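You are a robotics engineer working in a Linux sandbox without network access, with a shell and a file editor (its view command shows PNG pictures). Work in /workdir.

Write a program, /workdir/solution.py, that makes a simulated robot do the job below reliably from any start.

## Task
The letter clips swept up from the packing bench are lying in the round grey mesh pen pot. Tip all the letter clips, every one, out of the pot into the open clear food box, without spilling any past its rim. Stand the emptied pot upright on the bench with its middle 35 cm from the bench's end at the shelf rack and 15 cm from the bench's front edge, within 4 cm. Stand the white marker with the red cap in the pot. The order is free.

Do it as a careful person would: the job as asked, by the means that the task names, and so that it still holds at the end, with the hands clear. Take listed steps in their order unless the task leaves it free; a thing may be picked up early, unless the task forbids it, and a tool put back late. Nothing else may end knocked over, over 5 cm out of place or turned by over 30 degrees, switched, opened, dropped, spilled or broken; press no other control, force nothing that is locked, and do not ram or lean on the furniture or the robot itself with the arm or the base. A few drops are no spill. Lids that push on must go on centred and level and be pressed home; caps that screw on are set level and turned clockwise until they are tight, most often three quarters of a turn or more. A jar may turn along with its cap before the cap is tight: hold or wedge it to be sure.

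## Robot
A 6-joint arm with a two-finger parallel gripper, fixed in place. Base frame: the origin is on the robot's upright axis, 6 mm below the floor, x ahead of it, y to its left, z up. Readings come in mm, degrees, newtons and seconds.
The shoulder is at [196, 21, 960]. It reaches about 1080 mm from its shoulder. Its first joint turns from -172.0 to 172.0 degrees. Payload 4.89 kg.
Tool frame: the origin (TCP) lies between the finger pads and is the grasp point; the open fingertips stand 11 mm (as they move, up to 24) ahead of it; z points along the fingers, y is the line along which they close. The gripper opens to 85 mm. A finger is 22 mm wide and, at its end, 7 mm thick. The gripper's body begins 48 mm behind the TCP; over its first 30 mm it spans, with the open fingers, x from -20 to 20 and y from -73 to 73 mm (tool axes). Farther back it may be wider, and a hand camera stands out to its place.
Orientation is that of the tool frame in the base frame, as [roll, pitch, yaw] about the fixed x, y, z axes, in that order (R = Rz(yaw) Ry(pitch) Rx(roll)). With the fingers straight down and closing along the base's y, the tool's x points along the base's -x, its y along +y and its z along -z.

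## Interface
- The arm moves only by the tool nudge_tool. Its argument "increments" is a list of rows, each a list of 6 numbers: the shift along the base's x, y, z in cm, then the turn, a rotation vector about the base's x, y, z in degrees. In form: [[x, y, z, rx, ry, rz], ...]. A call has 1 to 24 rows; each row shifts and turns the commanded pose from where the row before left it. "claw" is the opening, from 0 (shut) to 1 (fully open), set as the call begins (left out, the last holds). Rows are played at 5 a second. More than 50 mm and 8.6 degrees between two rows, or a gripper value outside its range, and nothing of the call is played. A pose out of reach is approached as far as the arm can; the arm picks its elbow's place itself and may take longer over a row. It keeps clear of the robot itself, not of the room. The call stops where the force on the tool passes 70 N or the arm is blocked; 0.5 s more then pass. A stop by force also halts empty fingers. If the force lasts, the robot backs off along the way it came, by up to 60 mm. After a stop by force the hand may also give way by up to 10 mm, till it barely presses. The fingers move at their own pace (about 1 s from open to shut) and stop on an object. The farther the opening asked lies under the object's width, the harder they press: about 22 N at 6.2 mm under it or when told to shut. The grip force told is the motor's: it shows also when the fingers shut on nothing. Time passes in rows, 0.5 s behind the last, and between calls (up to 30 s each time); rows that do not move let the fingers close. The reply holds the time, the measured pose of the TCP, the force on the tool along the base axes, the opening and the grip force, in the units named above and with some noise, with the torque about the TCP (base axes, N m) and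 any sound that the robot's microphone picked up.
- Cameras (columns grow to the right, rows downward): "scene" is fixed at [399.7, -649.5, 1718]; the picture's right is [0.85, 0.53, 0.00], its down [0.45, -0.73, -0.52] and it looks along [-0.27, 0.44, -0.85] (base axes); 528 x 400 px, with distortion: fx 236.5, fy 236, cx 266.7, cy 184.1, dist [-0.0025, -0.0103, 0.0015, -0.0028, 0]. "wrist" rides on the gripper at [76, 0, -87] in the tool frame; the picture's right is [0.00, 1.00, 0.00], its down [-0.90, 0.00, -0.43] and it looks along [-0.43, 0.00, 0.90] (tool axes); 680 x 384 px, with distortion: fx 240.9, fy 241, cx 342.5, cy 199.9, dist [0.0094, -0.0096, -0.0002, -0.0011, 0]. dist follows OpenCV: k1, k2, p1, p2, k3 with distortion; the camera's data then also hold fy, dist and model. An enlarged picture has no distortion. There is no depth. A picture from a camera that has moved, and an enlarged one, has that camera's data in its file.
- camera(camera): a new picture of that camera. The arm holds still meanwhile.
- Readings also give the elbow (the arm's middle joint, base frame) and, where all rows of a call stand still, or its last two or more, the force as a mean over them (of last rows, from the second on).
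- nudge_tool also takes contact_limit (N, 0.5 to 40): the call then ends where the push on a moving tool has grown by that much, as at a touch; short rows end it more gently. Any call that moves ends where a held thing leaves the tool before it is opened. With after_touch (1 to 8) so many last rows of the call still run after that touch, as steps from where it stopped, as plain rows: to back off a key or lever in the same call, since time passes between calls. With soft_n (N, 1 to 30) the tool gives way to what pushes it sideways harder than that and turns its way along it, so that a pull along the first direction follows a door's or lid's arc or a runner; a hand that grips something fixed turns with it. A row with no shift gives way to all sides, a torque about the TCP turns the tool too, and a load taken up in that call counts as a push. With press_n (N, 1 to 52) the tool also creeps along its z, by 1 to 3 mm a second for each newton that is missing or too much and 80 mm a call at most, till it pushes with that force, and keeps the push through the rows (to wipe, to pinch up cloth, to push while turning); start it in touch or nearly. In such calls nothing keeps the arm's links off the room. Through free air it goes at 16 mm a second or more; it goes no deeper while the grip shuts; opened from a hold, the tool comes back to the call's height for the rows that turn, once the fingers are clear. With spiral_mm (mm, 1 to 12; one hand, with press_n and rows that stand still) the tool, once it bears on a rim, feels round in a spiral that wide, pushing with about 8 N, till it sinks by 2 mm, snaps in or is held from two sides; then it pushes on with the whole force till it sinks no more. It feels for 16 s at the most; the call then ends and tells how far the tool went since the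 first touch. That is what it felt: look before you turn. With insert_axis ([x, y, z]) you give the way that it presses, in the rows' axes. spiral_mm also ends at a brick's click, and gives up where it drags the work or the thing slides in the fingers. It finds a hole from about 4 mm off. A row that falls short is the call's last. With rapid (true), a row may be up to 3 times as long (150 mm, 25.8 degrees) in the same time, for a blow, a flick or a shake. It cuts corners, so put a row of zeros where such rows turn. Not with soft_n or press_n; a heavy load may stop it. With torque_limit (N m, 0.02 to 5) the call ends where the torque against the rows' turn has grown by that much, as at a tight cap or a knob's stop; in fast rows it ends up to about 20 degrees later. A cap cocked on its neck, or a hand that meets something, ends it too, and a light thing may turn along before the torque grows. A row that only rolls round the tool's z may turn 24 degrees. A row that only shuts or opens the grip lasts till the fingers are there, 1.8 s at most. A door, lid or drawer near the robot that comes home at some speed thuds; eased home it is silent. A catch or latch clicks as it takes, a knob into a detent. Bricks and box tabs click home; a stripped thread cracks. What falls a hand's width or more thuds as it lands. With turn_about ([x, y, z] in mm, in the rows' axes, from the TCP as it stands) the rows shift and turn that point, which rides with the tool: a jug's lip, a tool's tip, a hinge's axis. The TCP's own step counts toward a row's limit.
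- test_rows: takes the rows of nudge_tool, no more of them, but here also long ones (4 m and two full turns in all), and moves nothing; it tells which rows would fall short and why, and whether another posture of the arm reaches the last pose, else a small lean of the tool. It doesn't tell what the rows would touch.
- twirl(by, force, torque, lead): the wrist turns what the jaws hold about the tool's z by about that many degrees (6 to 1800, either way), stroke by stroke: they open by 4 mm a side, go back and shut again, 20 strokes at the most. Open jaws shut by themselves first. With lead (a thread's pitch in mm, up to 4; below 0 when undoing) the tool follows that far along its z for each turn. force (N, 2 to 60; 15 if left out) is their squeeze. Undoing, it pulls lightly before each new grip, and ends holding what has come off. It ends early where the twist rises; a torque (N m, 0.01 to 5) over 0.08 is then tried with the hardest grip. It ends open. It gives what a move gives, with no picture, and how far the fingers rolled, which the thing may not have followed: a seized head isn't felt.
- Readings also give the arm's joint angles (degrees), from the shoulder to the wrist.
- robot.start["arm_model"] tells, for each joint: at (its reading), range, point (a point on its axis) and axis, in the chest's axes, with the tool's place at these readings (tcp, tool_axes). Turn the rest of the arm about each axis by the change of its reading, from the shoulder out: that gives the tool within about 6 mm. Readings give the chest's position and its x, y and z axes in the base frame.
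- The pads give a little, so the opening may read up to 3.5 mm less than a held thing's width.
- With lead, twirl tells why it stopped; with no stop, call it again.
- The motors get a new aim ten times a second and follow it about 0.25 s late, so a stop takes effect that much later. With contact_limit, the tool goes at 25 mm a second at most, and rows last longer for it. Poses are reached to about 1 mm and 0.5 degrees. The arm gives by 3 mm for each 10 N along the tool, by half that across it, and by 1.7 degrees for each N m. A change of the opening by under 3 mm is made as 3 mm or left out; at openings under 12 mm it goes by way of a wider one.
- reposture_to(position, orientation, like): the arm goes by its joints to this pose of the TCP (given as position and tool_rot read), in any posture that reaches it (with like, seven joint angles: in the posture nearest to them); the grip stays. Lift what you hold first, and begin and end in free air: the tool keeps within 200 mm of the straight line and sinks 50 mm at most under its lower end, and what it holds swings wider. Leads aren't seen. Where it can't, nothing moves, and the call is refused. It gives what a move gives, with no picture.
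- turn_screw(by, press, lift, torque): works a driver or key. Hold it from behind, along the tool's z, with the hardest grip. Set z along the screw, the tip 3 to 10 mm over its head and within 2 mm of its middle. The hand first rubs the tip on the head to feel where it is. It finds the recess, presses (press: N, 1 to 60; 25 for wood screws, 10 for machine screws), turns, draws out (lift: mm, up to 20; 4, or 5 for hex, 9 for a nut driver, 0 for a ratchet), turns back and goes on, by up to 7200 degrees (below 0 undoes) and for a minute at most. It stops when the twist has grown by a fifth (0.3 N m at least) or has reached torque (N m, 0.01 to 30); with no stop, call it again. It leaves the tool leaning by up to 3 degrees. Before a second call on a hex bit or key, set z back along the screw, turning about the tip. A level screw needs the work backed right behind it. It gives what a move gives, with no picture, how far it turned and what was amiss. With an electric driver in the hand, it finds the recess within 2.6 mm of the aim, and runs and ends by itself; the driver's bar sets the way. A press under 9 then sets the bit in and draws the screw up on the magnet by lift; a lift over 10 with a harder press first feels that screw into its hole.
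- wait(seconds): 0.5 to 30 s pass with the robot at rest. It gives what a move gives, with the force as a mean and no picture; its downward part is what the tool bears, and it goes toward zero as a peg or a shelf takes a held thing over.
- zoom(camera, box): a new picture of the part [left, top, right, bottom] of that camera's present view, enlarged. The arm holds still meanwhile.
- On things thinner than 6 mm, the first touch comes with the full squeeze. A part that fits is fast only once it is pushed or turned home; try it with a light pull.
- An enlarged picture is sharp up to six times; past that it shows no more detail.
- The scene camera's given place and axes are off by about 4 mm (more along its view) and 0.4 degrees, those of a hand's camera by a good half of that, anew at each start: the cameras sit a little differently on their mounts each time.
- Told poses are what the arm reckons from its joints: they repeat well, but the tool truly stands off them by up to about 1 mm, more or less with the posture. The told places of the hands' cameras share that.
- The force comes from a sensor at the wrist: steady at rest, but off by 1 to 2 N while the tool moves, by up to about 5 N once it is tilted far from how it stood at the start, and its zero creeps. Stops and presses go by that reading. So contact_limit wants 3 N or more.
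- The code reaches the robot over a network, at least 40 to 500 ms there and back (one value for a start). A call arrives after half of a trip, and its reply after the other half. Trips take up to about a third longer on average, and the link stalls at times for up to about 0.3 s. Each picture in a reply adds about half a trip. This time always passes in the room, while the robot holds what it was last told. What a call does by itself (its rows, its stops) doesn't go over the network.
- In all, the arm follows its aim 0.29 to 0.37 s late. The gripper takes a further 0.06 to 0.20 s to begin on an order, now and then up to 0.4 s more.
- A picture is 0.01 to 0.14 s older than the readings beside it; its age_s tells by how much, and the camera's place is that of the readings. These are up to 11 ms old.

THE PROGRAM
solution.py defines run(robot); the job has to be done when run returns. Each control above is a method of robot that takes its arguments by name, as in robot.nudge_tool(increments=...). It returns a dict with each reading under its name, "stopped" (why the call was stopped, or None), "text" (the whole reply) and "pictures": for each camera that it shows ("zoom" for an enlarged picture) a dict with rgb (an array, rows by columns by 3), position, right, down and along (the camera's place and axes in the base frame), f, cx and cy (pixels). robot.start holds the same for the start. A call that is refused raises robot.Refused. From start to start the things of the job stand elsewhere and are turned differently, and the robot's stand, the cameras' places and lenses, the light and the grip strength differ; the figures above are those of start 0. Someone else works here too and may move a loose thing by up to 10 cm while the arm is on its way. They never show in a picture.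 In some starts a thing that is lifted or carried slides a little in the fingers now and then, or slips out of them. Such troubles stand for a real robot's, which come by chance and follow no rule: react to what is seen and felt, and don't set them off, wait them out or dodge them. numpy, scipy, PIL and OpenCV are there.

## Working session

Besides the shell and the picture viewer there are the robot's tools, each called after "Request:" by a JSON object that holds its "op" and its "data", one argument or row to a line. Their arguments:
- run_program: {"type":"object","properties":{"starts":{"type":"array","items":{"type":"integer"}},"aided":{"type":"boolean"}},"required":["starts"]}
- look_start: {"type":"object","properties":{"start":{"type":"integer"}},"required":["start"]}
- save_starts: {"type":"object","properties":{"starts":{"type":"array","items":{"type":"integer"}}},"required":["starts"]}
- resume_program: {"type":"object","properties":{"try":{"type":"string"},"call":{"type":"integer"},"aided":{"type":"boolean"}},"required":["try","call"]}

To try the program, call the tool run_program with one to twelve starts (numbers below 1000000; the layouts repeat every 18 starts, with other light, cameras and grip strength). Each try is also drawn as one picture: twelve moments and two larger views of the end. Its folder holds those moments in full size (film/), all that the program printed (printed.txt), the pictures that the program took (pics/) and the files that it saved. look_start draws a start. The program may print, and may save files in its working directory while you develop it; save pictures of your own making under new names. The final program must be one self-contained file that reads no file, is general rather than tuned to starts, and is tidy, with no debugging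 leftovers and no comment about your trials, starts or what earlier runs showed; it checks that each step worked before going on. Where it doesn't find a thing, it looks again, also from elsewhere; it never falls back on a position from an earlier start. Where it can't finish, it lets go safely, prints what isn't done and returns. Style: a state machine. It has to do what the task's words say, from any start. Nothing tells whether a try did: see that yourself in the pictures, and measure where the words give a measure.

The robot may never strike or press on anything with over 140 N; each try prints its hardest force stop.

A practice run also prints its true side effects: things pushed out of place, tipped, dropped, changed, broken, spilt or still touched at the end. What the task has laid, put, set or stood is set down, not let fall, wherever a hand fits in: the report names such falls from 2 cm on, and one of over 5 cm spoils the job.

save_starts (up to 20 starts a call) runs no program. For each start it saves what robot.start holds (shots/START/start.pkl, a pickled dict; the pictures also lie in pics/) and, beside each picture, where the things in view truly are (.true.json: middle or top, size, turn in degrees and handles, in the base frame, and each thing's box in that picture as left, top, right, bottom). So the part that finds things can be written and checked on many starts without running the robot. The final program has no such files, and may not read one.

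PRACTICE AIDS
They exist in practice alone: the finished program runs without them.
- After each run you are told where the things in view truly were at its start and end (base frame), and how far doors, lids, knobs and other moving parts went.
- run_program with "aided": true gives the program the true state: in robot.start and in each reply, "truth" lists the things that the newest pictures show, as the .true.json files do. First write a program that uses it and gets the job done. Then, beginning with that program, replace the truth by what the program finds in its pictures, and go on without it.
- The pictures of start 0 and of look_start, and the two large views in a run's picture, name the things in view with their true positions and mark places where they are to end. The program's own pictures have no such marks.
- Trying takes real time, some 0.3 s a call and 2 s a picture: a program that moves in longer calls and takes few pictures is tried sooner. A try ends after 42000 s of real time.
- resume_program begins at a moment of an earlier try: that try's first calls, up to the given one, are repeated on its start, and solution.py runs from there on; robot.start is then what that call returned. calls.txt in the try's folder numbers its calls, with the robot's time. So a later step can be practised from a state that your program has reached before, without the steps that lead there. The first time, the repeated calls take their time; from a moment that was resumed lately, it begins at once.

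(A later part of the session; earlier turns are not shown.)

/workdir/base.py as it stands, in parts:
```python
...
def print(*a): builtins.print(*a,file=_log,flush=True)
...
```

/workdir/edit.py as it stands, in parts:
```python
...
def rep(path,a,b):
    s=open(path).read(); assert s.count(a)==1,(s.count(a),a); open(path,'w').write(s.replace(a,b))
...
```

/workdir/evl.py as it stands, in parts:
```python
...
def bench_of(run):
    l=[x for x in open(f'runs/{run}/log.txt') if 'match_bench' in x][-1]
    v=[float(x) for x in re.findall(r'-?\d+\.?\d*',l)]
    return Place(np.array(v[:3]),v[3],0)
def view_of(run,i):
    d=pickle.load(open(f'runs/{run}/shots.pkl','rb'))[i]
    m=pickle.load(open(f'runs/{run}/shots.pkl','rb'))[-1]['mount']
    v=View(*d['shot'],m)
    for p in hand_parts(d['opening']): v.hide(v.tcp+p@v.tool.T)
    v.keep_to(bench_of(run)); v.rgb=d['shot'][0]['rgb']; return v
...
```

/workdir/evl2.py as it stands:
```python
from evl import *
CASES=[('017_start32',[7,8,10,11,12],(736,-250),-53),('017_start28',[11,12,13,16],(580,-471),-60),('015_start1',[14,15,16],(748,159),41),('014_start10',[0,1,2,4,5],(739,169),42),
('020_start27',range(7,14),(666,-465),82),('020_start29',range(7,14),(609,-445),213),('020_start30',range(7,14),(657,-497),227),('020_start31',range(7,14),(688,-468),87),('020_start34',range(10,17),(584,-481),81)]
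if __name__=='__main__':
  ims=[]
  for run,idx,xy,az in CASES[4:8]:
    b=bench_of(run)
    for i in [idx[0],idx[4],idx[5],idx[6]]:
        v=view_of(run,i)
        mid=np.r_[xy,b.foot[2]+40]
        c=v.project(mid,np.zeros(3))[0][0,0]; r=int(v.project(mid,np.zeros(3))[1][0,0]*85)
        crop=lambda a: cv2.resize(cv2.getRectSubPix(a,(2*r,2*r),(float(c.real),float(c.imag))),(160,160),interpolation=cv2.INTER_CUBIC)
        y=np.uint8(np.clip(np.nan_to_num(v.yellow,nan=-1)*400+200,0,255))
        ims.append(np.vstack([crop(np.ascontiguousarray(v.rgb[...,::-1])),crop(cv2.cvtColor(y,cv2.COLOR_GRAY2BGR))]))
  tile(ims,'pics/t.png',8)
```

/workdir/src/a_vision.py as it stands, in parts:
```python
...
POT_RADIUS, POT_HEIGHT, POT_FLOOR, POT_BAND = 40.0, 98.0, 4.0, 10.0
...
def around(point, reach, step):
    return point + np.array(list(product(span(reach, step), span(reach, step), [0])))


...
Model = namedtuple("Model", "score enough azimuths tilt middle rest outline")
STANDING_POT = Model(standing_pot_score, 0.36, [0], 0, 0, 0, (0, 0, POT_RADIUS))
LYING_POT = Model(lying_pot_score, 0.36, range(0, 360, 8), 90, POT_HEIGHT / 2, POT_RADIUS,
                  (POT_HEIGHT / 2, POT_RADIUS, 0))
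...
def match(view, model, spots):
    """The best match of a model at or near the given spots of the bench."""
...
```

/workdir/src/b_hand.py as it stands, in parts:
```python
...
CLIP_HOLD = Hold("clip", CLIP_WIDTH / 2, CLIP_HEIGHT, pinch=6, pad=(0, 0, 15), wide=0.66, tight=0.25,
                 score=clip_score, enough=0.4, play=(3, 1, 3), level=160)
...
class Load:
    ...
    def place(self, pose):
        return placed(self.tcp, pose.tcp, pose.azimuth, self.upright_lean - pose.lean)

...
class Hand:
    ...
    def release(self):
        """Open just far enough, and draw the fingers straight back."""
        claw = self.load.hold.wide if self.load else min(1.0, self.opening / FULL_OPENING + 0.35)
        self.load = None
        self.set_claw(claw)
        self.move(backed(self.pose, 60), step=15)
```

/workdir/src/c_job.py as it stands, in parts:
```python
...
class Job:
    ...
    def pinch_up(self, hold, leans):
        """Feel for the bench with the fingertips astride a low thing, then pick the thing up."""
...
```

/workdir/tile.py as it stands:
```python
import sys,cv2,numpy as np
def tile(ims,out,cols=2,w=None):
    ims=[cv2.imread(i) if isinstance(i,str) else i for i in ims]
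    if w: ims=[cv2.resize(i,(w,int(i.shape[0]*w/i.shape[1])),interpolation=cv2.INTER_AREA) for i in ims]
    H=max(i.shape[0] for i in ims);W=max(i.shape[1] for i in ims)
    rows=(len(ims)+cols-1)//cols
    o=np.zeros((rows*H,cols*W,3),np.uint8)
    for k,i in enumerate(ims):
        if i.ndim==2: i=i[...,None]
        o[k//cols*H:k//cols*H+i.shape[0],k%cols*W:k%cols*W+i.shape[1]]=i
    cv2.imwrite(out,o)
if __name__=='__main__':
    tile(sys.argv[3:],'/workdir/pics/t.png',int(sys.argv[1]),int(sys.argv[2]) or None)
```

```bash
cd /workdir && cat src/c_job.py; cat src/dev_tail.py; cat build.sh lg.sh edit.py
```

```text
# ---------------------------------------------------------------- the job

SURVEY_POSES = [Pose(np.array([x, y, USUAL_BENCH_HEIGHT + 420]), 180, 0)
                for x, y in ((560, -380), (600, -80), (560, 200))]
SEARCH_POSES = [Pose(np.array([x, y, USUAL_BENCH_HEIGHT + 300]), azimuth, 10)
                for x, y, azimuth in ((620, 150, 120), (720, -80, 90), (620, -350, 90))]
# Choices in order of preference. A side is the tool's azimuth against the bearing from the robot.
POT_GRIP_SIDES = np.array([35, 325, 55, 305, 80, 280])
POUR_SIDES = np.array([208, 118, 298])
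POT_FILLING_SIDES = np.array([148, 120, 210, 95])
POT_GRIP_LEANS = (60, 75, 85)
MARKER_GRIP_LEANS = (35, 22, 10)
# The pot's tilt, and its lip's distance before the box's middle and height over the box's rim.
POUR_STAGES = ((60, 75, 120), (65, 60, 54), (78, 42, 33), (90, 42, 12), (95, 42, 4), (112, 42, 4),
               (126, 42, 4))
STEEPEST_LEAN = 74
ATTEMPTS = 8


class Impasse(Exception):
    """The job can't be finished."""


class Job:
    """The state machine. Each state is a method that returns the next one."""

    def __init__(self, robot):
        self.hand = Hand(robot)
        self.bench = None
        self.shots = []
        self.seen = {}
        self.spill_spots = []  # where clips may have got onto the bench
        self.height_felt = False
        self.emptied = self.pot_placed = self.marker_stood = False

    def run(self):
        state, visits = self.survey, Counter()
        while state:
            visits[state] += 1
            try:
                if visits[state] > ATTEMPTS:
                    raise Impasse(f"too many attempts at {state.__name__}")
                state = state()
            except (Setback, self.hand.robot.Refused) as trouble:
                print(f"Setback in {state.__name__}: {trouble}")
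                state = self.recover
            except Impasse as reason:
                print(f"Giving up: {reason}")
                state = self.let_go
        self.report()

    def next_step(self):
        if not self.height_felt:
            return self.feel_bench if self.bench else self.survey
        if self.hand.load:
            return {"pot": self.place_pot if self.emptied else self.pour, "clip": self.return_clip,
                    "marker": self.stand_marker}[self.hand.load.hold.name]
        if self.pot_placed and self.spill_spots:
            return self.seek_clips
        if not (self.emptied and self.pot_placed):
            return self.take_pot
        return self.take_marker if "marker" in self.seen else self.inspect

    def report(self):
        steps = {"tipping the clips into the box": self.emptied and not self.spill_spots,
                 "standing the pot at its place": self.pot_placed,
                 "standing the marker in the pot": self.marker_stood}
        undone = [step for step, done in steps.items() if not done]
        print("Not done: " + "; ".join(undone) if undone else "The job is done.")

    # ------------------------------------------------------------ states

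    def survey(self):
        """Find the bench's edges and the things on it; a second round looks from elsewhere."""
        for pose in SEARCH_POSES if self.shots else SURVEY_POSES:
            self.travel(pose)
            self.shots.append(self.hand.shoot())
        self.read_survey(USUAL_BENCH_HEIGHT)
        return self.next_step()

    def feel_bench(self):
        """Find the bench's height by touch and the camera's seat by the fingers; measure anew."""
        hand = self.hand
        above = Pose(self.free_spot(110, 80) + (SHUT_FINGERTIP + 30) * UP, 180, 0)
        self.travel(above)
        views = [View(*shot, np.zeros(3)) for shot in self.shots + [hand.shoot()]]
        hand.mount = mount_error(views, hand.opening)
        hand.set_claw(0.0)
        if not hand.touches(raised(above, -65)):
            raise Impasse("the bench's top can't be felt")
        height = hand.pose.tcp[2] - SHUT_FINGERTIP
        hand.move(raised(above, 20))
        hand.set_claw(1.0)
        self.read_survey(height)
        self.height_felt = True
        return self.next_step()

    def take_pot(self):
        """Grip the pot under its rim from the side, so that its mouth stays free, and lift it."""
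        hand = self.hand
        self.known("box")
        pot = self.known("pot")
        azimuth = self.pot_sides(pot)[0]
        up, ahead, lean = (220, -60, 20) if pot.model is STANDING_POT else (130, 50, -10)
        self.travel(within_reach(Pose(pot.spot + up * UP + ahead * heading(azimuth), azimuth, lean)))
        pot = self.find("pot", self.look())
        tcp = to_base(pot.place, POT_HOLD.pinch * UP)
        poses = [Pose(tcp, azimuth, lean - pot.place.tilt)
                 for lean, azimuth in product(POT_GRIP_LEANS, self.pot_sides(pot))]
        before, grip, _ = self.first_free([backed(pose, 75), pose, raised(pose, 20)] for pose in poses)
        self.travel(before)
        shift = self.confirm("pot", self.look())
        if hand.touches(shifted(before, shift), shifted(grip, shift), step=8):
            raise Setback("the fingers met something on their way round the pot")
        self.pot_placed = False
        if pot.model is LYING_POT and not self.emptied:
            self.spill_spots.append(pot.spot)
        self.pick_up(Load(POT_HOLD, grip.lean + pot.place.tilt))
        return self.next_step()

    def pour(self):
        """Tip the pot along the box with its lip low over it, and see that it comes out empty."""
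        hand = self.hand
        azimuths = bearing(self.known("box").spot) + POUR_SIDES
        lookout, *_ = self.pouring_way(azimuths)
        self.travel(lookout)
        box = self.find("box", self.look())
        fitting, *way = self.pouring_way([lookout.azimuth, *azimuths])
        if apart(fitting.tcp, lookout.tcp) > 25:
            raise Setback("the box has moved")
        hand.move(way[0])
        self.confirm("box", self.look())
        self.spill_spots.append(box.spot)
        hand.move(*way[1:3])
        hand.move(*way[3:], turn=2)
        self.emptied = not self.clips_in_pot()
        if not self.emptied:
            hand.move(*[raised(way[-1], 12), way[-1]] * 4)
            self.emptied = not self.clips_in_pot()
        hand.move(*[raised(pose, 8) for pose in way[::-1]], lookout)
        self.look()
        return self.next_step()

    def place_pot(self):
        """Right the pot just above its place, set it down, and see that it stands there."""
        hand = self.hand
        spot = self.free_spot(POT_RADIUS + 22, GOAL_TOLERANCE - 12)
        azimuths = bearing(spot) + POT_GRIP_SIDES
        azimuths[:2] = sorted(azimuths[:2], key=lambda azimuth: abs(azimuth - hand.pose.azimuth))
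        way = self.first_free(self.righting_way(spot, azimuth) for azimuth in azimuths)
        self.travel(way[0])
        hand.move(*way[1:], turn=5)
        self.look()
        place = Place(spot, way[0].azimuth, 0)
        self.set_down(place, 14)
        self.seen["pot"] = Sighting(0, place, STANDING_POT)
        self.check_pot(self.look())
        return self.next_step()

    def seek_clips(self):
        """See from above that no clip lies on the bench round the box or where the pot fell over."""
        spot = self.spill_spots[0]
        self.travel(overlooking(spot, 230, 110))
        if self.sight("clip", [self.look()], around(spot, 200, 4)):
            return self.take_clip
        del self.spill_spots[0]
        return self.next_step()

    def take_clip(self):
        """Pinch up a stray clip by its ends."""
        self.pinch_up(CLIP_HOLD, [0])
        self.emptied = False
        return self.return_clip

    def return_clip(self):
        """Let the clip go in the pot's mouth, which is too narrow for the fingers, to tip it out again."""
        floor = self.carry_over_pot()
        self.hand.touches(raised(self.hand.load.pose(floor), POT_HEIGHT - POT_FLOOR))
        self.hand.release()
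        return self.next_step()

    def take_marker(self):
        """Pinch up the marker by its cap, with the fingers leaning toward its tail."""
        self.pinch_up(MARKER_HOLD, MARKER_GRIP_LEANS)
        return self.stand_marker

    def stand_marker(self):
        """Turn the marker upright over the pot, and lower it till it stands on the pot's floor."""
        self.set_down(self.carry_over_pot(), POT_HEIGHT + 15)
        return self.inspect

    def inspect(self):
        """From well above, see that the pot stands at its place with the red cap over its rim."""
        self.travel(within_reach(Pose(self.known("pot").spot + 260 * UP, 180, 10)))
        view = self.look()
        pot = self.check_pot(view)
        lies_beside = self.sight("marker", [view], self.near(pot))
        self.marker_stood = shows_cap_over_pot(view, pot.place) and not lies_beside
        if not self.pot_placed:
            return self.take_pot
        return None if self.marker_stood else self.take_marker

    def recover(self):
        """Let things come to rest, and draw empty fingers out from among them."""
        hand = self.hand
        hand.robot.wait(seconds=2)
        if hand.load is None and hand.pose.tcp[2] < self.height + POT_HEIGHT + SHUT_FINGERTIP:
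            hand.release()
        return self.next_step()

    def let_go(self):
        """Set a load down where it was taken or, failing that, on what is under it."""
        hand = self.hand
        steps = [lambda: self.travel(raised(hand.taken_at, 20)),
                 lambda: hand.touches(raised(hand.pose, self.height - hand.pose.tcp[2])),
                 hand.release] if hand.load else []
        for step in steps + [lambda: hand.move(hand.aloft(hand.pose, self.height))]:
            with suppress(Setback, hand.robot.Refused):
                step()

    # ------------------------------------------------------------ where things are

    @property
    def height(self):
        return self.bench.foot[2] if self.bench else USUAL_BENCH_HEIGHT

    @property
    def goal(self):
        return to_base(self.bench, [GOAL_FROM_FRONT, -GOAL_FROM_END, 0])

    def whole_bench(self):
        return to_base(self.bench, list(product(range(10, WORK_DEPTH, 5), range(-WORK_LENGTH, -30, 5), [0])))

    def read_survey(self, height):
        views = [self.hand.view(shot) for shot in self.shots]
        self.bench = match_bench(views, height)
        if self.bench is None:
            raise Setback("the bench's edges don't show")
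        for view in views:
            view.keep_to(self.bench)
        self.seen.clear()
        for name in ("pot", "box", "marker"):
            self.sight(name, views, self.whole_bench())

    def sight(self, name, views, spots):
        """Note at which of the spots, outside other things, the views show a thing; tells whether they do."""
        self.seen.pop(name, None)
        for other in self.seen.values():
            spots = spots[other.gap(spots) > 12]
        for model in MODELS[name]:
            best = max((match(view, model, spots) for view in views), key=lambda found: found.score)
            if best.score >= model.enough:
                self.seen[name] = best
                return True
        return False

    def near(self, sighting):
        return around(np.r_[sighting.spot[:2], self.height], 130, 4)

    def find(self, name, view):
        """A thing as the view shows it near its noted place."""
        if not self.sight(name, [view], self.near(self.seen[name])):
            raise Setback(f"the {name} is not where it was")
        return self.seen[name]

    def known(self, name):
        """A thing as last noted; one that has been lost is searched for all over the bench."""
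        poses = SURVEY_POSES + SEARCH_POSES
        while name not in self.seen:
            if not poses:
                raise Impasse(f"the {name} is nowhere to be seen on the bench")
            poses.sort(key=lambda pose: -apart(pose.tcp, self.hand.pose.tcp))
            self.travel(poses.pop())
            self.sight(name, [self.look()], self.whole_bench())
        return self.seen[name]

    def confirm(self, name, view):
        """Check by a close view, which may show only part of a thing, that it has stayed put.

        Gives the small shift that fits its noted place to this view.
        """
        noted = self.seen[name]
        _, place, model = noted
        score, fitted = best_place(view, model.score, around(place.foot, 3, 0.5),
                                   place.azimuth + span(2, 1), [place.tilt])
        if score < max(0.7 * model.enough, match(view, model, self.near(noted)).score - 0.08):
            self.find(name, view)
            raise Setback(f"the {name} has moved")
        return fitted.foot - place.foot

    def check_pot(self, view):
        pot = self.find("pot", view)
        self.pot_placed = pot.model is STANDING_POT and apart(pot.spot, self.goal) < GOAL_TOLERANCE - 6
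        return pot

    def look(self):
        """A view of the bench; it also brings the place of a load in the hand up to date."""
        view = self.hand.view(self.hand.shoot())
        if self.hand.load:
            self.hand.load.follow(view, self.hand.pose)
        view.keep_to(self.bench)
        return view

    def clips_in_pot(self):
        hand = self.hand
        return shows_clips_in_pot(hand.view(hand.shoot()), hand.load.place(hand.pose))

    def free_spot(self, clearance, leeway):
        """The spot within the leeway of the goal that best keeps its distance from other things."""
        spots = around(self.goal, leeway, 4)
        off = np.linalg.norm(spots - self.goal, axis=1)
        crowding = sum(np.maximum(clearance - thing.gap(spots), 0) for thing in self.seen.values())
        return spots[np.where(off <= leeway, off + 5 * crowding, np.inf).argmin()]

    # ------------------------------------------------------------ ways

    def travel(self, pose):
        options = {} if self.hand.load else {"claw": 1.0}
        self.hand.move(*self.hand.route(pose, self.height), **options)

    def first_free(self, ways):
        """The first of the ways that the arm reaches with the gripper's body clear of the box."""
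        for way in ways:
            if all(map(self.clears_box, way)) and self.hand.reaches(self.hand.route(way[0], self.height) + way[1:]):
                return way
        raise Impasse("the arm can't reach where it has to go")

    def clears_box(self, pose):
        body = np.array([backed(pose, back).tcp for back in np.linspace(110, WRIST_BEHIND_TCP, 6)])
        over = body[:, 2] - self.height - BOX_HEIGHT
        return np.maximum(over, self.seen["box"].gap(body)).min() > WRIST_RADIUS

    @staticmethod
    def pot_sides(pot):
        """The tool's azimuths from which the pot can be taken."""
        if pot.model is STANDING_POT:
            return bearing(pot.spot) + POT_GRIP_SIDES
        return [wrist_azimuth(pot.place.azimuth, pot.spot)]

    def pick_up(self, load):
        """Grip and lift a thing; one that has slid to the fingers' edge is put back for a new grip."""
        hand, name, gripped = self.hand, load.hold.name, load.tcp[2]
        hand.grip(load)
        hand.move(raised(hand.pose, 20), step=10)
        hand.move(hand.aloft(hand.pose._replace(lean=max(hand.pose.lean, 5)), self.height))
        self.look()
        if load.tcp[2] > gripped + 10:
            hand.touches(hand.taken_at)
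            hand.release()
            raise Setback(f"the {name} slid in the fingers")
        del self.seen[name]

    def pinch_up(self, hold, leans):
        """Feel for the bench with the fingertips astride a low thing, then pick the thing up."""
        hand = self.hand
        thing = self.known(hold.name)
        self.travel(overlooking(thing.spot, 130, wrist_azimuth(thing.place.azimuth, thing.spot)))
        thing = self.find(hold.name, self.look())
        pinch, tilt = hold.pinch * UP, thing.place.tilt
        place = placed(pinch, to_base(thing.place, pinch), wrist_azimuth(thing.place.azimuth, thing.spot), tilt)
        poses = [Load(hold, lean + tilt).pose(place) for lean in leans]
        above, grip = self.first_free([raised(pose, 30), pose] for pose in poses)
        hand.move(above, claw=hold.wide)
        grip = shifted(grip, self.confirm(hold.name, self.look()))
        hand.touches(raised(grip, 25), raised(grip, -10))
        if hand.pose.tcp[2] > grip.tcp[2] + 4:
            raise Setback("the fingers met something above the bench")
        hand.move(raised(hand.pose, 4))
        self.pick_up(Load(hold, grip.lean + tilt))

    def carry_over_pot(self):
        """Bring the load upright over the pot's mouth; gives its place on the pot's floor."""
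        load, spot = self.hand.load, self.known("pot").spot
        self.travel(Pose(spot + 245 * UP, bearing(spot) + POT_FILLING_SIDES[0], -20))
        spot = self.find("pot", self.look()).spot
        poses = [load.pose(Place(spot, azimuth, 0)) for azimuth in bearing(spot) + POT_FILLING_SIDES]
        above, = self.first_free([raised(pose, POT_HEIGHT + 24)] for pose in poses)
        self.travel(above)
        self.confirm("pot", self.look())
        return Place(spot + POT_FLOOR * UP, above.azimuth, 0)

    def set_down(self, place, from_height):
        """Lower the load till it bears on something, which must be at about the place's height."""
        hand = self.hand
        standing = hand.load.pose(place)
        touched = hand.touches(raised(standing, from_height), raised(standing, -20))
        if not touched or abs(hand.pose.tcp[2] - standing.tcp[2]) > 15:
            raise Setback(f"the {hand.load.hold.name} didn't come to stand where it should")
        hand.release()

    def pouring_way(self, azimuths):
        """A pose that overlooks the box, then the poses that tip the pot over it."""
        box, load = self.seen["box"], self.hand.load
        rim = box.spot + BOX_HEIGHT * UP

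        def tipped(azimuth, tilt, back, above):
            lip = rim - back * heading(azimuth) + above * UP
            pose = load.pose(placed([POT_RADIUS, 0, POT_HEIGHT], lip, azimuth, tilt))
            camera = pose.tcp + tool_axes(azimuth, pose.lean) @ CAMERA
            return raised(pose, max(0, rim[2] + 22 - camera[2]))

        def way(azimuth):
            return [tipped(azimuth, min(tilt, load.upright_lean + STEEPEST_LEAN), back, above)
                    for tilt, back, above in POUR_STAGES]

        return self.first_free(way(unwrap(box.place.azimuth, azimuth, 180) + skew)
                                   for skew in (0, 12, -12) for azimuth in azimuths)

    def righting_way(self, spot, azimuth):
        """Poses that right the pot over a spot, low down unless it would sweep the box there."""
        load = self.hand.load
        way = [load.pose(placed(POT_HEIGHT / 2 * UP, spot, azimuth, tilt)) for tilt in (50, 35, 20, 0)]
        hulls = [load.hull(pose) for pose in way]
        free = self.seen["box"].gap(np.vstack(hulls)).min() > 10
        floor = self.height + 15 + (0 if free else BOX_HEIGHT)
        return [raised(pose, floor - hull[:, 2].min()) for pose, hull in zip(way, hulls)]


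def run(robot):
    Job(robot).run()


# ---- dev logging
import pickle as _pk, sys as _sys
np.set_printoptions(precision=1, suppress=True, linewidth=200)
_f = open('log.txt', 'w'); _L = []
def _p(*a): print(*a, file=_f, flush=True)
def _fmt(x):
    if isinstance(x, Sighting): return f'{x.model.score.__name__[:-6]} {x.score:.2f} {x.spot} az{x.place.azimuth:.0f}'
    if isinstance(x, Pose): return f'{x.tcp} {x.azimuth:.0f} {x.lean:.0f}'
    if isinstance(x, (View, list)): return '.'
    if isinstance(x, np.ndarray) and x.size > 6: return '.'
    if isinstance(x, tuple): return '(' + ' '.join(map(_fmt, x)) + ')'
    if isinstance(x, float): return f'{x:.2f}'
    return getattr(x, '__name__', str(x))
def _wrap(c, n, pre=False):
    o = getattr(c, n)
    def w(s, *a, **k):
        if pre: _p('==', n)
        r = o(s, *a, **k)
        if not pre: _p('  ', n, *map(_fmt, a), '->', _fmt(r))
        return r
    w.__name__ = n; setattr(c, n, w)
for _n in 'survey feel_bench take_pot pour place_pot seek_clips take_clip return_clip take_marker stand_marker inspect recover let_go'.split(): _wrap(Job, _n, True)
for _n in 'confirm free_spot'.split(): _wrap(Job, _n)
def _g(n):
    o = globals()[n]
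    def w(*a, **k):
        r = o(*a, **k); _p('    ', n, _fmt(r)); return r
    globals()[n] = w
for _n in 'match match_bench mount_error solid_area'.split(): _g(_n)
_on = Hand.note
def _note(s, r):
    _on(s, r); _p(f"  t{r['time_s']}", _fmt(s.pose), 'w', s.opening, 'F', r['contact_force'], (r.get('stopped') or '')[:90], r.get('heard') or '')
Hand.note = _note
_os = Hand.shoot
def _shoot(s):
    r = _os(s); _p('   pic', len(_L)); _L.append(dict(shot=r, opening=s.opening, mount=s.mount)); _pk.dump(_L, open('shots.pkl', 'wb')); return r
Hand.shoot = _shoot
_of = Load.follow
def _follow(s, v, p):
    sc = match_held(v, s.hold.score, s.place(p), s.hold.pinch * UP, s.hold.play)[0]
    _of(s, v, p); _p(f'     follow {sc:.2f}', s.tcp, f'{s.upright_lean:.1f}')
Load.follow = _follow
_or = Job.report
def _report(s):
    _or(s); print('goal', s.goal)
Job.report = _report
#!/bin/bash
cd /workdir; cat src/a_vision.py src/b_hand.py src/c_job.py "$@" > solution.py; python3 -c "import ast;ast.parse(open('solution.py').read())"; wc -l solution.py
#!/bin/bash
# compact log without motion lines
grep -v '^  t' /workdir/runs/$1/log.txt | sed -n "/== ${2:-take_pot}/,\$p" | tr '\n' ';' | tr -s ' ' | sed 's/;==/\n==/g'; echo
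import re
def swap(path,name,new):
    """replace a top-level def or a method by name"""
    s=open(path).read()
    m=re.search(r'^( *)def '+name+r'\(',s,re.M); ind=m.group(1)
    e=re.compile(r'\n\n+(?= {0,%d}\S)'%len(ind)).search(s,m.start())
    end=e.start() if e else len(s.rstrip())
    open(path,'w').write(s[:m.start()]+new.strip('\n')+s[end:])
def rep(path,a,b):
    s=open(path).read(); assert s.count(a)==1,(s.count(a),a); open(path,'w').write(s.replace(a,b))
V='/workdir/src/a_vision.py'; H='/workdir/src/b_hand.py'; J='/workdir/src/c_job.py'
```

```bash
cd /workdir && grep -n '==' runs/024_start28/log.txt | tr '\n' ' '; echo; sed -n '/== take_clip/,/== take_pot/p' runs/024_start28/log.txt | head -70; cat runs/024_start28/printed.txt; for r in 022_start32 023_start28; do echo $r; sed -n '/== take_clip/,/== take_pot/p' runs/$r/log.txt | head -50; done
```

```text
2:== survey 23:== feel_bench 45:== take_pot 51:== recover 52:== take_pot 69:== recover 70:== take_pot 97:== pour 115:== place_pot 126:== seek_clips 131:== take_clip 146:== return_clip 148:== recover 149:== seek_clips 153:== seek_clips 157:== take_pot 171:== pour 173:== recover 174:== take_pot 197:== pour 214:== place_pot 225:== seek_clips 229:== seek_clips 233:== take_marker 248:== stand_marker 262:== inspect 
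== take_clip
  t292.4 [ 578.9 -581.6 1035.3] 41 10 w 85.2 F [-0.1, 0.5, 0.7]  
   pic 22
     match clip 0.70 [ 624.6 -542.8  905.8] az40
  t294.6 [ 624.6 -542.4  956.9] 40 -0 w 56.4 F [-0.2, 0.1, 0.2]  
   pic 23
     match clip 0.66 [ 625.2 -541.8  905.8] az38
   confirm clip . -> [0.5 1.  0. ]
  t298.5 [ 625.  -542.6  925.8] 40 0 w 56.4 F [-0.1, 0.5, 1.1] stopped in row 14: the force on the tool changed by as much as was asked; the commanded po 
  t299.6 [ 625.  -542.8  929.7] 40 0 w 56.4 F [-0.5, 0.2, -0.3]  
  t301.8 [ 625.  -542.8  929.8] 40 0 w 44.0 F [-0.3, 0.2, -0.4]  
  t303.1 [ 625.2 -542.7  950.1] 40 0 w 44.0 F [-0.3, 0.4, -0.6]  
  t304.7 [ 625.2 -542.6 1065.2] 40 5 w 44.0 F [-0.1, 0.4, -0.1]  
   pic 24
     follow -0.44 [ 0.  0. 21.] 0.0
== return_clip
  t307.8 [ 638.2 -347.2 1091.4] 75 -2 w 21.1 F [-0.1, -0.1, -0.1] stopped in row 8: the held thing left the tool; the commanded pose is now the measured one thud
== recover
== seek_clips
  t312.9 [ 566.9 -489.7 1135.3] 110 10 w 85.2 F [0.4, 0.9, -0.2]  
   pic 25
     match clip 0.44 [ 752.6 -508.4  905.8] az2
== seek_clips
  t316.1 [ 604.4 -265.3 1136. ] 110 10 w 85.2 F [0.1, -0.1, -0.5]  
   pic 26
     match clip 0.04 [ 535.2 -410.1  905.8] az71
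== take_pot
Setback in take_pot: the pot is not where it was
Setback in take_pot: the pot is not where it was
Setback in return_clip: the clip slipped out of the fingers
Setback in pour: the pot slipped out of the fingers
The job is done.
goal [671.9 116.5 905.8]
022_start32
023_start28
```

```bash
cd /workdir && ls runs | tail -12; cat sh.py; python3 sh.py 024_start28 22 23 24 25; grep -l take_clip runs/*/log.txt
```

```text
019_start26
019_start28
020_start27
020_start29
020_start30
020_start31
020_start34
020_start36
021_start32
022_start32
023_start28
024_start28
import pickle,sys,cv2,numpy as np
from tile import tile
def shots(d): return pickle.load(open(f'/workdir/runs/{d}/shots.pkl','rb'))
if __name__=='__main__':
    L=shots(sys.argv[1]); tile([np.uint8(255*(L[int(i)]['shot'][0]['rgb'][...,::-1]/255.)**0.8) for i in sys.argv[2:]],'pics/t.png',2)
runs/024_start28/log.txt
```

View /workdir/pics/t.png

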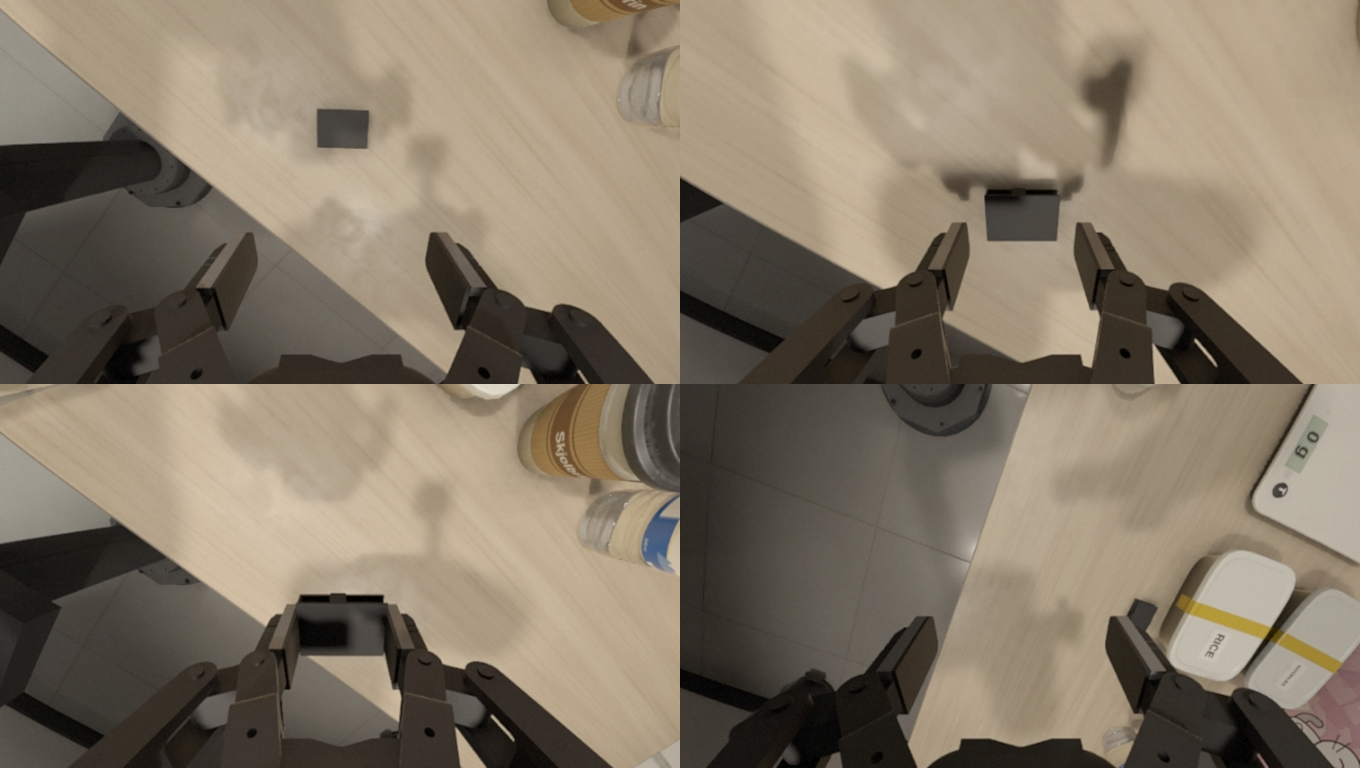

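```bash
cd /workdir && sed -n 45,97p runs/024_start28/log.txt | cut -c1-110; sed -n 157,175p runs/024_start28/log.txt | cut -c1-130
```

```text
== take_pot
  t155.9 [ 584.8 -488.8 1105.1] 301 -10 w 85.2 F [0.3, 0.7, -0.4]  
  t157.4 [ 601.4 -502.3 1035.8] 301 -10 w 85.2 F [-0.5, -0.2, 0.0]  
   pic 4
     match standing_pot 0.22 [ 570.6 -479.6  905.8] az0
     match lying_pot 0.30 [ 581.2 -473.   905.8] az125
== recover
== take_pot
  t166.7 [ 561.  -380.  1326.9] 180 -0 w 85.2 F [-0.9, 0.2, -0.5]  
   pic 5
     match standing_pot 0.22 [ 987.9 -421.9  905.8] az0
     match lying_pot 0.29 [ 570.7 -455.4  905.8] az120
  t174.1 [ 619.3 -350.3 1209.3] 89 10 w 85.2 F [-0.4, 1.0, 0.1]  
   pic 6
     match standing_pot 0.20 [ 892.8 -531.5  905.8] az0
     match lying_pot 0.25 [ 568.9 -450.   905.8] az126
  t181.4 [ 599.9  -79.7 1327.3] 180 -0 w 85.2 F [-0.3, -0.1, 0.1]  
   pic 7
     match standing_pot 0.23 [ 891.5 -553.3  905.8] az0
     match lying_pot 0.50 [ 574.8 -461.2  905.8] az302
  t190.1 [ 600.1 -504.  1035.9] 301 -10 w 85.2 F [0.2, 0.2, 0.0]  
   pic 8
     match standing_pot 0.22 [ 570.2 -479.6  905.8] az0
     match lying_pot 0.30 [ 579.8 -465.2  905.8] az123
== recover
== take_pot
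  t199.5 [ 559.2 -379.1 1326.9] 180 -0 w 85.2 F [0.0, 0.2, -0.5]  
   pic 9
     match standing_pot 0.24 [ 993.2 -428.8  905.8] az0
     match lying_pot 0.29 [ 565.9 -451.2  905.8] az124
  t207.1 [ 620.4 -350.5 1208.8] 90 10 w 85.2 F [0.2, 0.7, 0.1]  
   pic 10
     match standing_pot 0.20 [ 891.8 -529.5  905.8] az0
     match lying_pot 0.25 [ 573.8 -441.8  905.8] az112
  t214.4 [ 599.4  -80.2 1328.2] 180 0 w 85.2 F [-0.6, 0.1, -0.3]  
   pic 11
     match standing_pot 0.25 [ 890.1 -552.5  905.8] az0
     match lying_pot 0.47 [ 574.4 -461.4  905.8] az302
  t223.5 [ 601.5 -503.7 1034.6] 301 -10 w 85.2 F [0.3, 0.4, 0.0]  
   pic 12
     match standing_pot 0.22 [ 570.4 -480.   905.8] az0
     match lying_pot 0.39 [ 578.  -460.4  905.8] az299
  t227.2 [ 602.  -503.7 1018.2] 299 -15 w 85.2 F [0.4, 0.4, -0.2]  
   pic 13
     match lying_pot 0.29 [ 557.  -432.   905.8] az136
   confirm pot . -> [ 2.5 -2.   0. ]
  t232.2 [ 595.  -488.9  947.1] 299 -15 w 85.2 F [0.3, 0.3, 0.2]  
  t234.5 [ 595.1 -489.1  947.3] 299 -15 w 78.1 F [0.6, 0.3, 0.3]  
  t235.8 [ 595.  -488.9  966.9] 299 -15 w 78.1 F [0.1, 0.6, -2.0]  
  t237.4 [ 595.1 -489.4 1075.9] 299 5 w 78.1 F [-0.2, 0.4, -1.4]  
   pic 14
     follow 0.17 [ 0.  0. 79.] 75.0
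== pour
== take_pot
  t320.7 [ 627.8   72.9 1126.2] 45 20 w 85.2 F [0.2, 0.5, 0.8]  
   pic 27
     match standing_pot 0.73 [668.5 113.5 905.8] az0
  t324.2 [ 622.1   67.8 1022.9] 45 60 w 85.2 F [0.3, -0.3, 1.7]  
   pic 28
     match standing_pot 0.69 [669.9 114.9 905.8] az0
   confirm pot . -> [1.5 1.5 0. ]
  t328.6 [669.5 115.1 983.6] 45 60 w 85.2 F [0.3, 0.1, 1.5]  
  t330.9 [670.3 115.5 983.6] 45 60 w 77.2 F [0.1, 0.1, 1.5]  
  t332.2 [ 669.2  115.4 1004.3] 45 60 w 77.2 F [0.2, -0.2, -0.1]  
  t333.8 [ 670.2  115.3 1075.7] 45 60 w 77.2 F [0.2, -0.5, -0.3]  
   pic 29
     follow 0.28 [ 0.2  0.3 78.4] 60.5
== pour
  t339.0 [ 670.1  -22.6 1088.3] 78 4 w 73.2 F [-0.1, 0.6, 0.0] stopped in row 14: the held thing left the tool; the commanded pose
== recover
== take_pot
  t344.0 [ 720.1  -80.  1207.7] 90 10 w 85.2 F [-0.2, 0.6, -0.4]  
```

```bash
cd /workdir && python3 sh.py 024_start28 4 5 7 13; cat evl.py; cat evl3.py
```

```text
import pickle,re,sys,warnings,numpy as np,cv2
warnings.simplefilter('ignore')
exec(open('src/a_vision.py').read())
from tile import tile
def bench_of(run):
    l=[x for x in open(f'runs/{run}/log.txt') if 'match_bench' in x][-1]
    v=[float(x) for x in re.findall(r'-?\d+\.?\d*',l)]
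    return Place(np.array(v[:3]),v[3],0)
def view_of(run,i):
    d=pickle.load(open(f'runs/{run}/shots.pkl','rb'))[i]
    m=pickle.load(open(f'runs/{run}/shots.pkl','rb'))[-1]['mount']
    v=View(*d['shot'],m)
    for p in hand_parts(d['opening']): v.hide(v.tcp+p@v.tool.T)
    v.keep_to(bench_of(run)); v.rgb=d['shot'][0]['rgb']; return v
CASES=[('017_start32',[7,8,10,11,12],(736,-250),-51),('017_start28',[11,12,13,16],(579,-470),-61),('015_start1',[14,15,16],(748,159),41),('014_start10',[0,1,2,4,5],(739,169),42)]
if __name__=='__main__':
  ims=[]
  for run,idx,xy,az in CASES:
    b=bench_of(run)
    for i in idx:
        v=view_of(run,i)
        mid=np.r_[xy,b.foot[2]+40]
        s,pl=best_place(v,pot_score,around(mid,4,1),az+span(8,2),[90],49*UP)
        print(run,i,'pot %.2f'%s,to_base(pl,49*UP).round(),pl.azimuth,'lying %.2f'%lying_pot_score(v,pl.foot[None],axes(pl.azimuth,90))[0])
        c=v.project(mid,np.zeros(3))[0][0,0]; r=int(v.project(mid,np.zeros(3))[1][0,0]*85)
        crop=lambda a: cv2.resize(cv2.getRectSubPix(a,(2*r,2*r),(float(c.real),float(c.imag))),(200,200),interpolation=cv2.INTER_CUBIC)
        y=np.uint8(np.clip(np.nan_to_num(v.yellow,nan=-1)*400+200,0,255))
        ims.append(np.vstack([crop(np.ascontiguousarray(v.rgb[...,::-1])),crop(cv2.cvtColor(y,cv2.COLOR_GRAY2BGR))]))
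  tile([ims[k] for k in (0,1,2,5,6,7,9,10,11,13,15,16)],'pics/t.png',6)
from evl2 import *
import time
def make(k,w):
  def sc(view, feet, turn):
    L=view.mix
    rim = circle(POT_RADIUS - 0.7, POT_HEIGHT - 2.5) @ turn.T
    inner, on, outer = (sample(L, p) for p in view.across(feet, rim, 4))
    ring = support(np.minimum(inner, outer) - on, 0.04) + support(outer - on, 0.04)
    floor = circle(POT_RADIUS + 0.5, 2) @ turn.T
    inner, _, outer = (sample(L, p) for p in view.across(feet, floor, 3, 2))
    ps=(ring + support(outer - inner, 0.04)) / 3
    side = np.cross(turn[:, 2], feet - view.eye)
    side /= np.linalg.norm(side, axis=1, keepdims=True)
    line = np.outer(np.linspace(POT_BAND/2, POT_HEIGHT - POT_BAND/2, 8), turn[:, 2])
    st=[]
    for o in (side,-side):
        out=view.at(view.yellow, feet + (POT_RADIUS + 5) * o, line); ins=view.at(view.yellow, feet + (POT_RADIUS - 5) * o, line)
        st.append(support(np.minimum(out-ins,0.12-np.abs(out)),0.04))
    mid=view.at(view.yellow,feet,line)
    st.append(support(0.12-np.abs(mid+0.18),0.04))
    return (1-w)*ps+w*np.min(st,axis=0)
  return sc
V=[]
for run,idx,xy,az in CASES:
    b=bench_of(run)
    for i in idx: V.append((run,i,view_of(run,i),b,np.r_[xy,b.foot[2]+40],az))
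def ev(k,w,fp=False):
    sc=make(k,w); o={}
    for run,i,v,b,mid,az in V:
        v.mix=v.yellow+k*v.light
        s,pl=best_place(v,sc,around(mid,6,1),az+span(8,2),[90],49*UP)
        f,_=best_place(v,sc,around(mid,12,2),az+180+span(12,3),[90],49*UP)
        t=f'{s*100:.0f}/{f*100:.0f}'
        if fp:
            P=to_base(b, list(product(range(10, WORK_DEPTH, 5), range(-WORK_LENGTH, -30, 5), [0])))
            P=P[np.linalg.norm((P-mid)[:,:2],axis=1)>30]
            t+=f'/{match(v,LYING_POT._replace(score=sc),P).score*100:.0f}'
        o.setdefault(run,[]).append(t)
    print('k',k,'w',w)
    for r in o: print(' ',r[4:],*o[r])
if __name__=='__main__':
    for k in (0.15,0.3): ev(k,0.35)
```

View /workdir/pics/t.png

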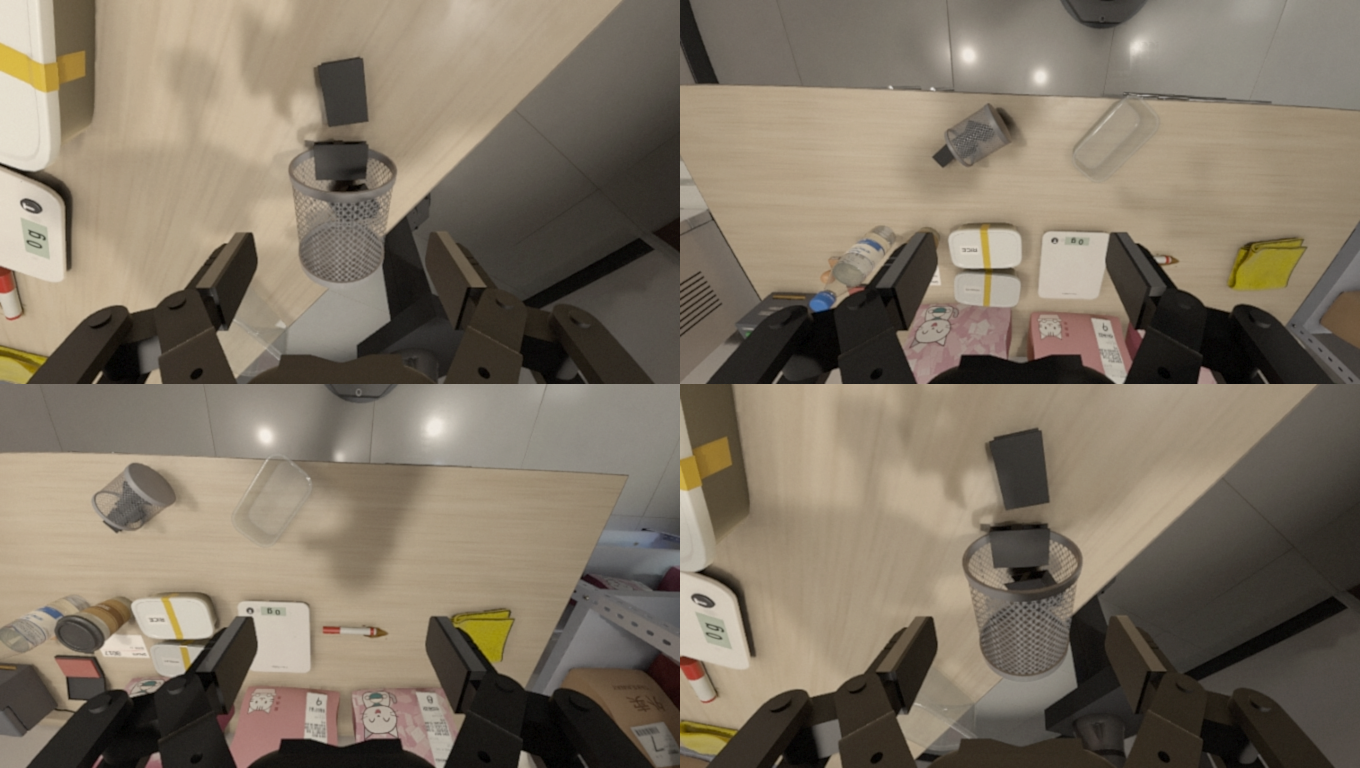

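```bash
cd /workdir && cat > t1.py <<'E'
from evl import *
run='024_start28'; b=bench_of(run)
spot=np.array([574.8,-461.2,905.8])
for i in (4,8,12,5,6):
    v=view_of(run,i)
    for sp in (around(spot,130,4), np.r_[around(spot,130,4),around(spot,8,1)]):
        for M in (LYING_POT, LYING_POT._replace(azimuths=range(0,360,5))):
            s=match(v,M,sp); print(i,len(sp),len(M.azimuths),'%.2f'%s.score,s.spot.round(),round(s.place.azimuth))
E
python3 t1.py
```

```text
4 4225 45 0.31 [ 580. -465.  906.] 123
4 4225 72 0.37 [ 578. -463.  906.] 301
4 4514 45 0.37 [ 578. -463.  906.] 301
4 4514 72 0.37 [ 578. -463.  906.] 301
8 4225 45 0.30 [ 579. -465.  906.] 123
8 4225 72 0.37 [ 578. -463.  906.] 301
8 4514 45 0.37 [ 578. -463.  906.] 301
8 4514 72 0.37 [ 578. -463.  906.] 301
12 4225 45 0.39 [ 579. -461.  906.] 299
12 4225 72 0.39 [ 579. -461.  906.] 299
12 4514 45 0.39 [ 579. -461.  906.] 299
12 4514 72 0.39 [ 579. -461.  906.] 299
5 4225 45 0.31 [ 581. -472.  906.] 117
5 4225 72 0.31 [ 581. -472.  906.] 117
5 4514 45 0.30 [ 572. -460.  906.] 127
5 4514 72 0.30 [ 572. -460.  906.] 127
6 4225 45 0.25 [ 572. -443.  906.] 115
6 4225 72 0.25 [ 572. -443.  906.] 115
6 4514 45 0.25 [ 574. -461.  906.] 303
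6 4514 72 0.25 [ 574. -461.  906.] 303
```

```bash
cd /workdir && cat > e1.py <<'E'
from edit import *
rep(V,'LYING_POT = Model(lying_pot_score, 0.36, range(0, 360, 8)','LYING_POT = Model(lying_pot_score, 0.35, range(0, 360, 6)')
rep(J,'''        return around(np.r_[sighting.spot[:2], self.height], 130, 4)
''','''        spot = np.r_[sighting.spot[:2], self.height]
        return np.r_[around(spot, 130, 4), around(spot, 8, 1)]
''')
rep(J,'''        self.height_felt = False
''','''        self.height_felt = self.clip_astray = False
''')
rep(J,'''        if self.pot_placed and self.spill_spots:
            return self.seek_clips
''','''        if self.pot_placed and self.spill_spots:
            return self.take_clip if self.clip_astray else self.seek_clips
''')
rep(J,'''        self.pinch_up(CLIP_HOLD, [0])
        self.emptied = False
''','''        self.pinch_up(CLIP_HOLD, [0])
        self.clip_astray = True
''')
rep(J,'''POT_HEIGHT - POT_FLOOR))
        self.hand.release()
''','''POT_HEIGHT - POT_FLOOR))
        self.clip_astray = self.emptied = False
        self.hand.release()
''')
rep(J,'ATTEMPTS = 8','ATTEMPTS = 10')
E
python3 e1.py && ./build.sh src/dev_tail.py; cat runs/024_start28/calls.txt | sed -n '30,36p' | cut -c1-150
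```

```text
1052 solution.py
30 82.9 s nudge_tool
31 85.8 s nudge_tool
32 88.6 s wait
33 94.2 s nudge_tool
34 97.9 s nudge_tool
35 98.1 s camera
36 101.4 s nudge_tool
```

Request:
{"op": "run_program", "data": {
  "starts": [38]
}}

```text
start 38: the program ran to its end; ended at 210 s after 93 calls; force stops 0; side effects: none; picture: runs/025_start38/film.png
truly, at the start (base frame, mm): pen pot middle [666.0, -471.0, 956.0], turned 95.0 degrees; food box middle [654.0, -95.0, 937.0], turned -14.0 degrees; letter clip middle [664.0, -472.0, 916.0], turned 95.0 degrees; letter clip middle [664.0, -472.0, 929.0], turned 95.0 degrees; letter clip middle [664.0, -472.0, 942.0], turned 95.0 degrees; packing bench top [874.0, -355.0, 907.0], turned -91.0 degrees; marker pen middle [849.0, -74.0, 916.0], turned -1.0 degrees
truly, at the end (base frame, mm): pen pot middle [626.0, 97.0, 956.0], turned 149.0 degrees; food box middle [654.0, -95.0, 937.0], turned -14.0 degrees; letter clip middle [699.0, -100.0, 933.0], turned -113.0 degrees; letter clip middle [666.0, -86.0, 925.0], turned 95.0 degrees; letter clip middle [631.0, -96.0, 918.0], turned -95.0 degrees; packing bench top [874.0, -355.0, 907.0], turned -91.0 degrees; marker pen middle [623.0, 99.0, 970.0], turned 107.0 degrees; marker cap middle [623.0, 100.0, 1022.0], turned 107.0 degrees; clip tail middle [671.0, -86.0, 928.0], turned to -0.0 degrees (shut 0.0, open 22.0); clip tail middle [704.0, -102.0, 937.0], turned to -0.0 degrees (shut 0.0, open 22.0); clip tail middle [635.0, -96.0, 912.0], turned to -0.0 degrees (shut 0.0, open 22.0); cleaning cloth middle [865.0, 245.0, 919.0], its own corners [[788.0, 314.0, 910.0], [784.0, 299.0, 915.0], [777.0, 301.0, 921.0], [797.0, 314.0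, 927.0]], 28% lying open; top drawer middle [719.0, 88.0, 777.0], slid to 0.0 (shut 0.0, open 475.0)
truly, parts that move: clip tail turns from 0 (shut) to 22 (open) degrees: -0 at the start, -0 to -0 on the way, -0 at the end; top drawer slides from 0 (shut) to 475 (open) mm: 0 at the start, 0 to 0 on the way, 0 at the end; second drawer slides from 0 (shut) to 475 (open) mm: 0 at the start, 0 to 0 on the way, 0 at the end; kitchen scale tare button slides from 0 (shut) to 2 (open) mm: -0 at the start, -0 to -0 on the way, -0 at the end; clip tail turns from 0 (shut) to 22 (open) degrees: -0 at the start, -0 to -0 on the way, -0 at the end; clip tail turns from 0 (shut) to 22 (open) degrees: -0 at the start, -0 to -0 on the way, -0 at the end; clip tail turns from 0 (shut) to 22 (open) degrees: -0 at the start, -0 to -0 on the way, -0 at the end; clip tail turns from 0 (shut) to 22 (open) degrees: -0 at the start, -0 to -0 on the way, -0 at the end
Setback in take_pot: the pot slid in the fingers
Setback in take_marker: the marker slipped out of the fingers
The job is done.
goal [625.8  98.1 906.6]
```

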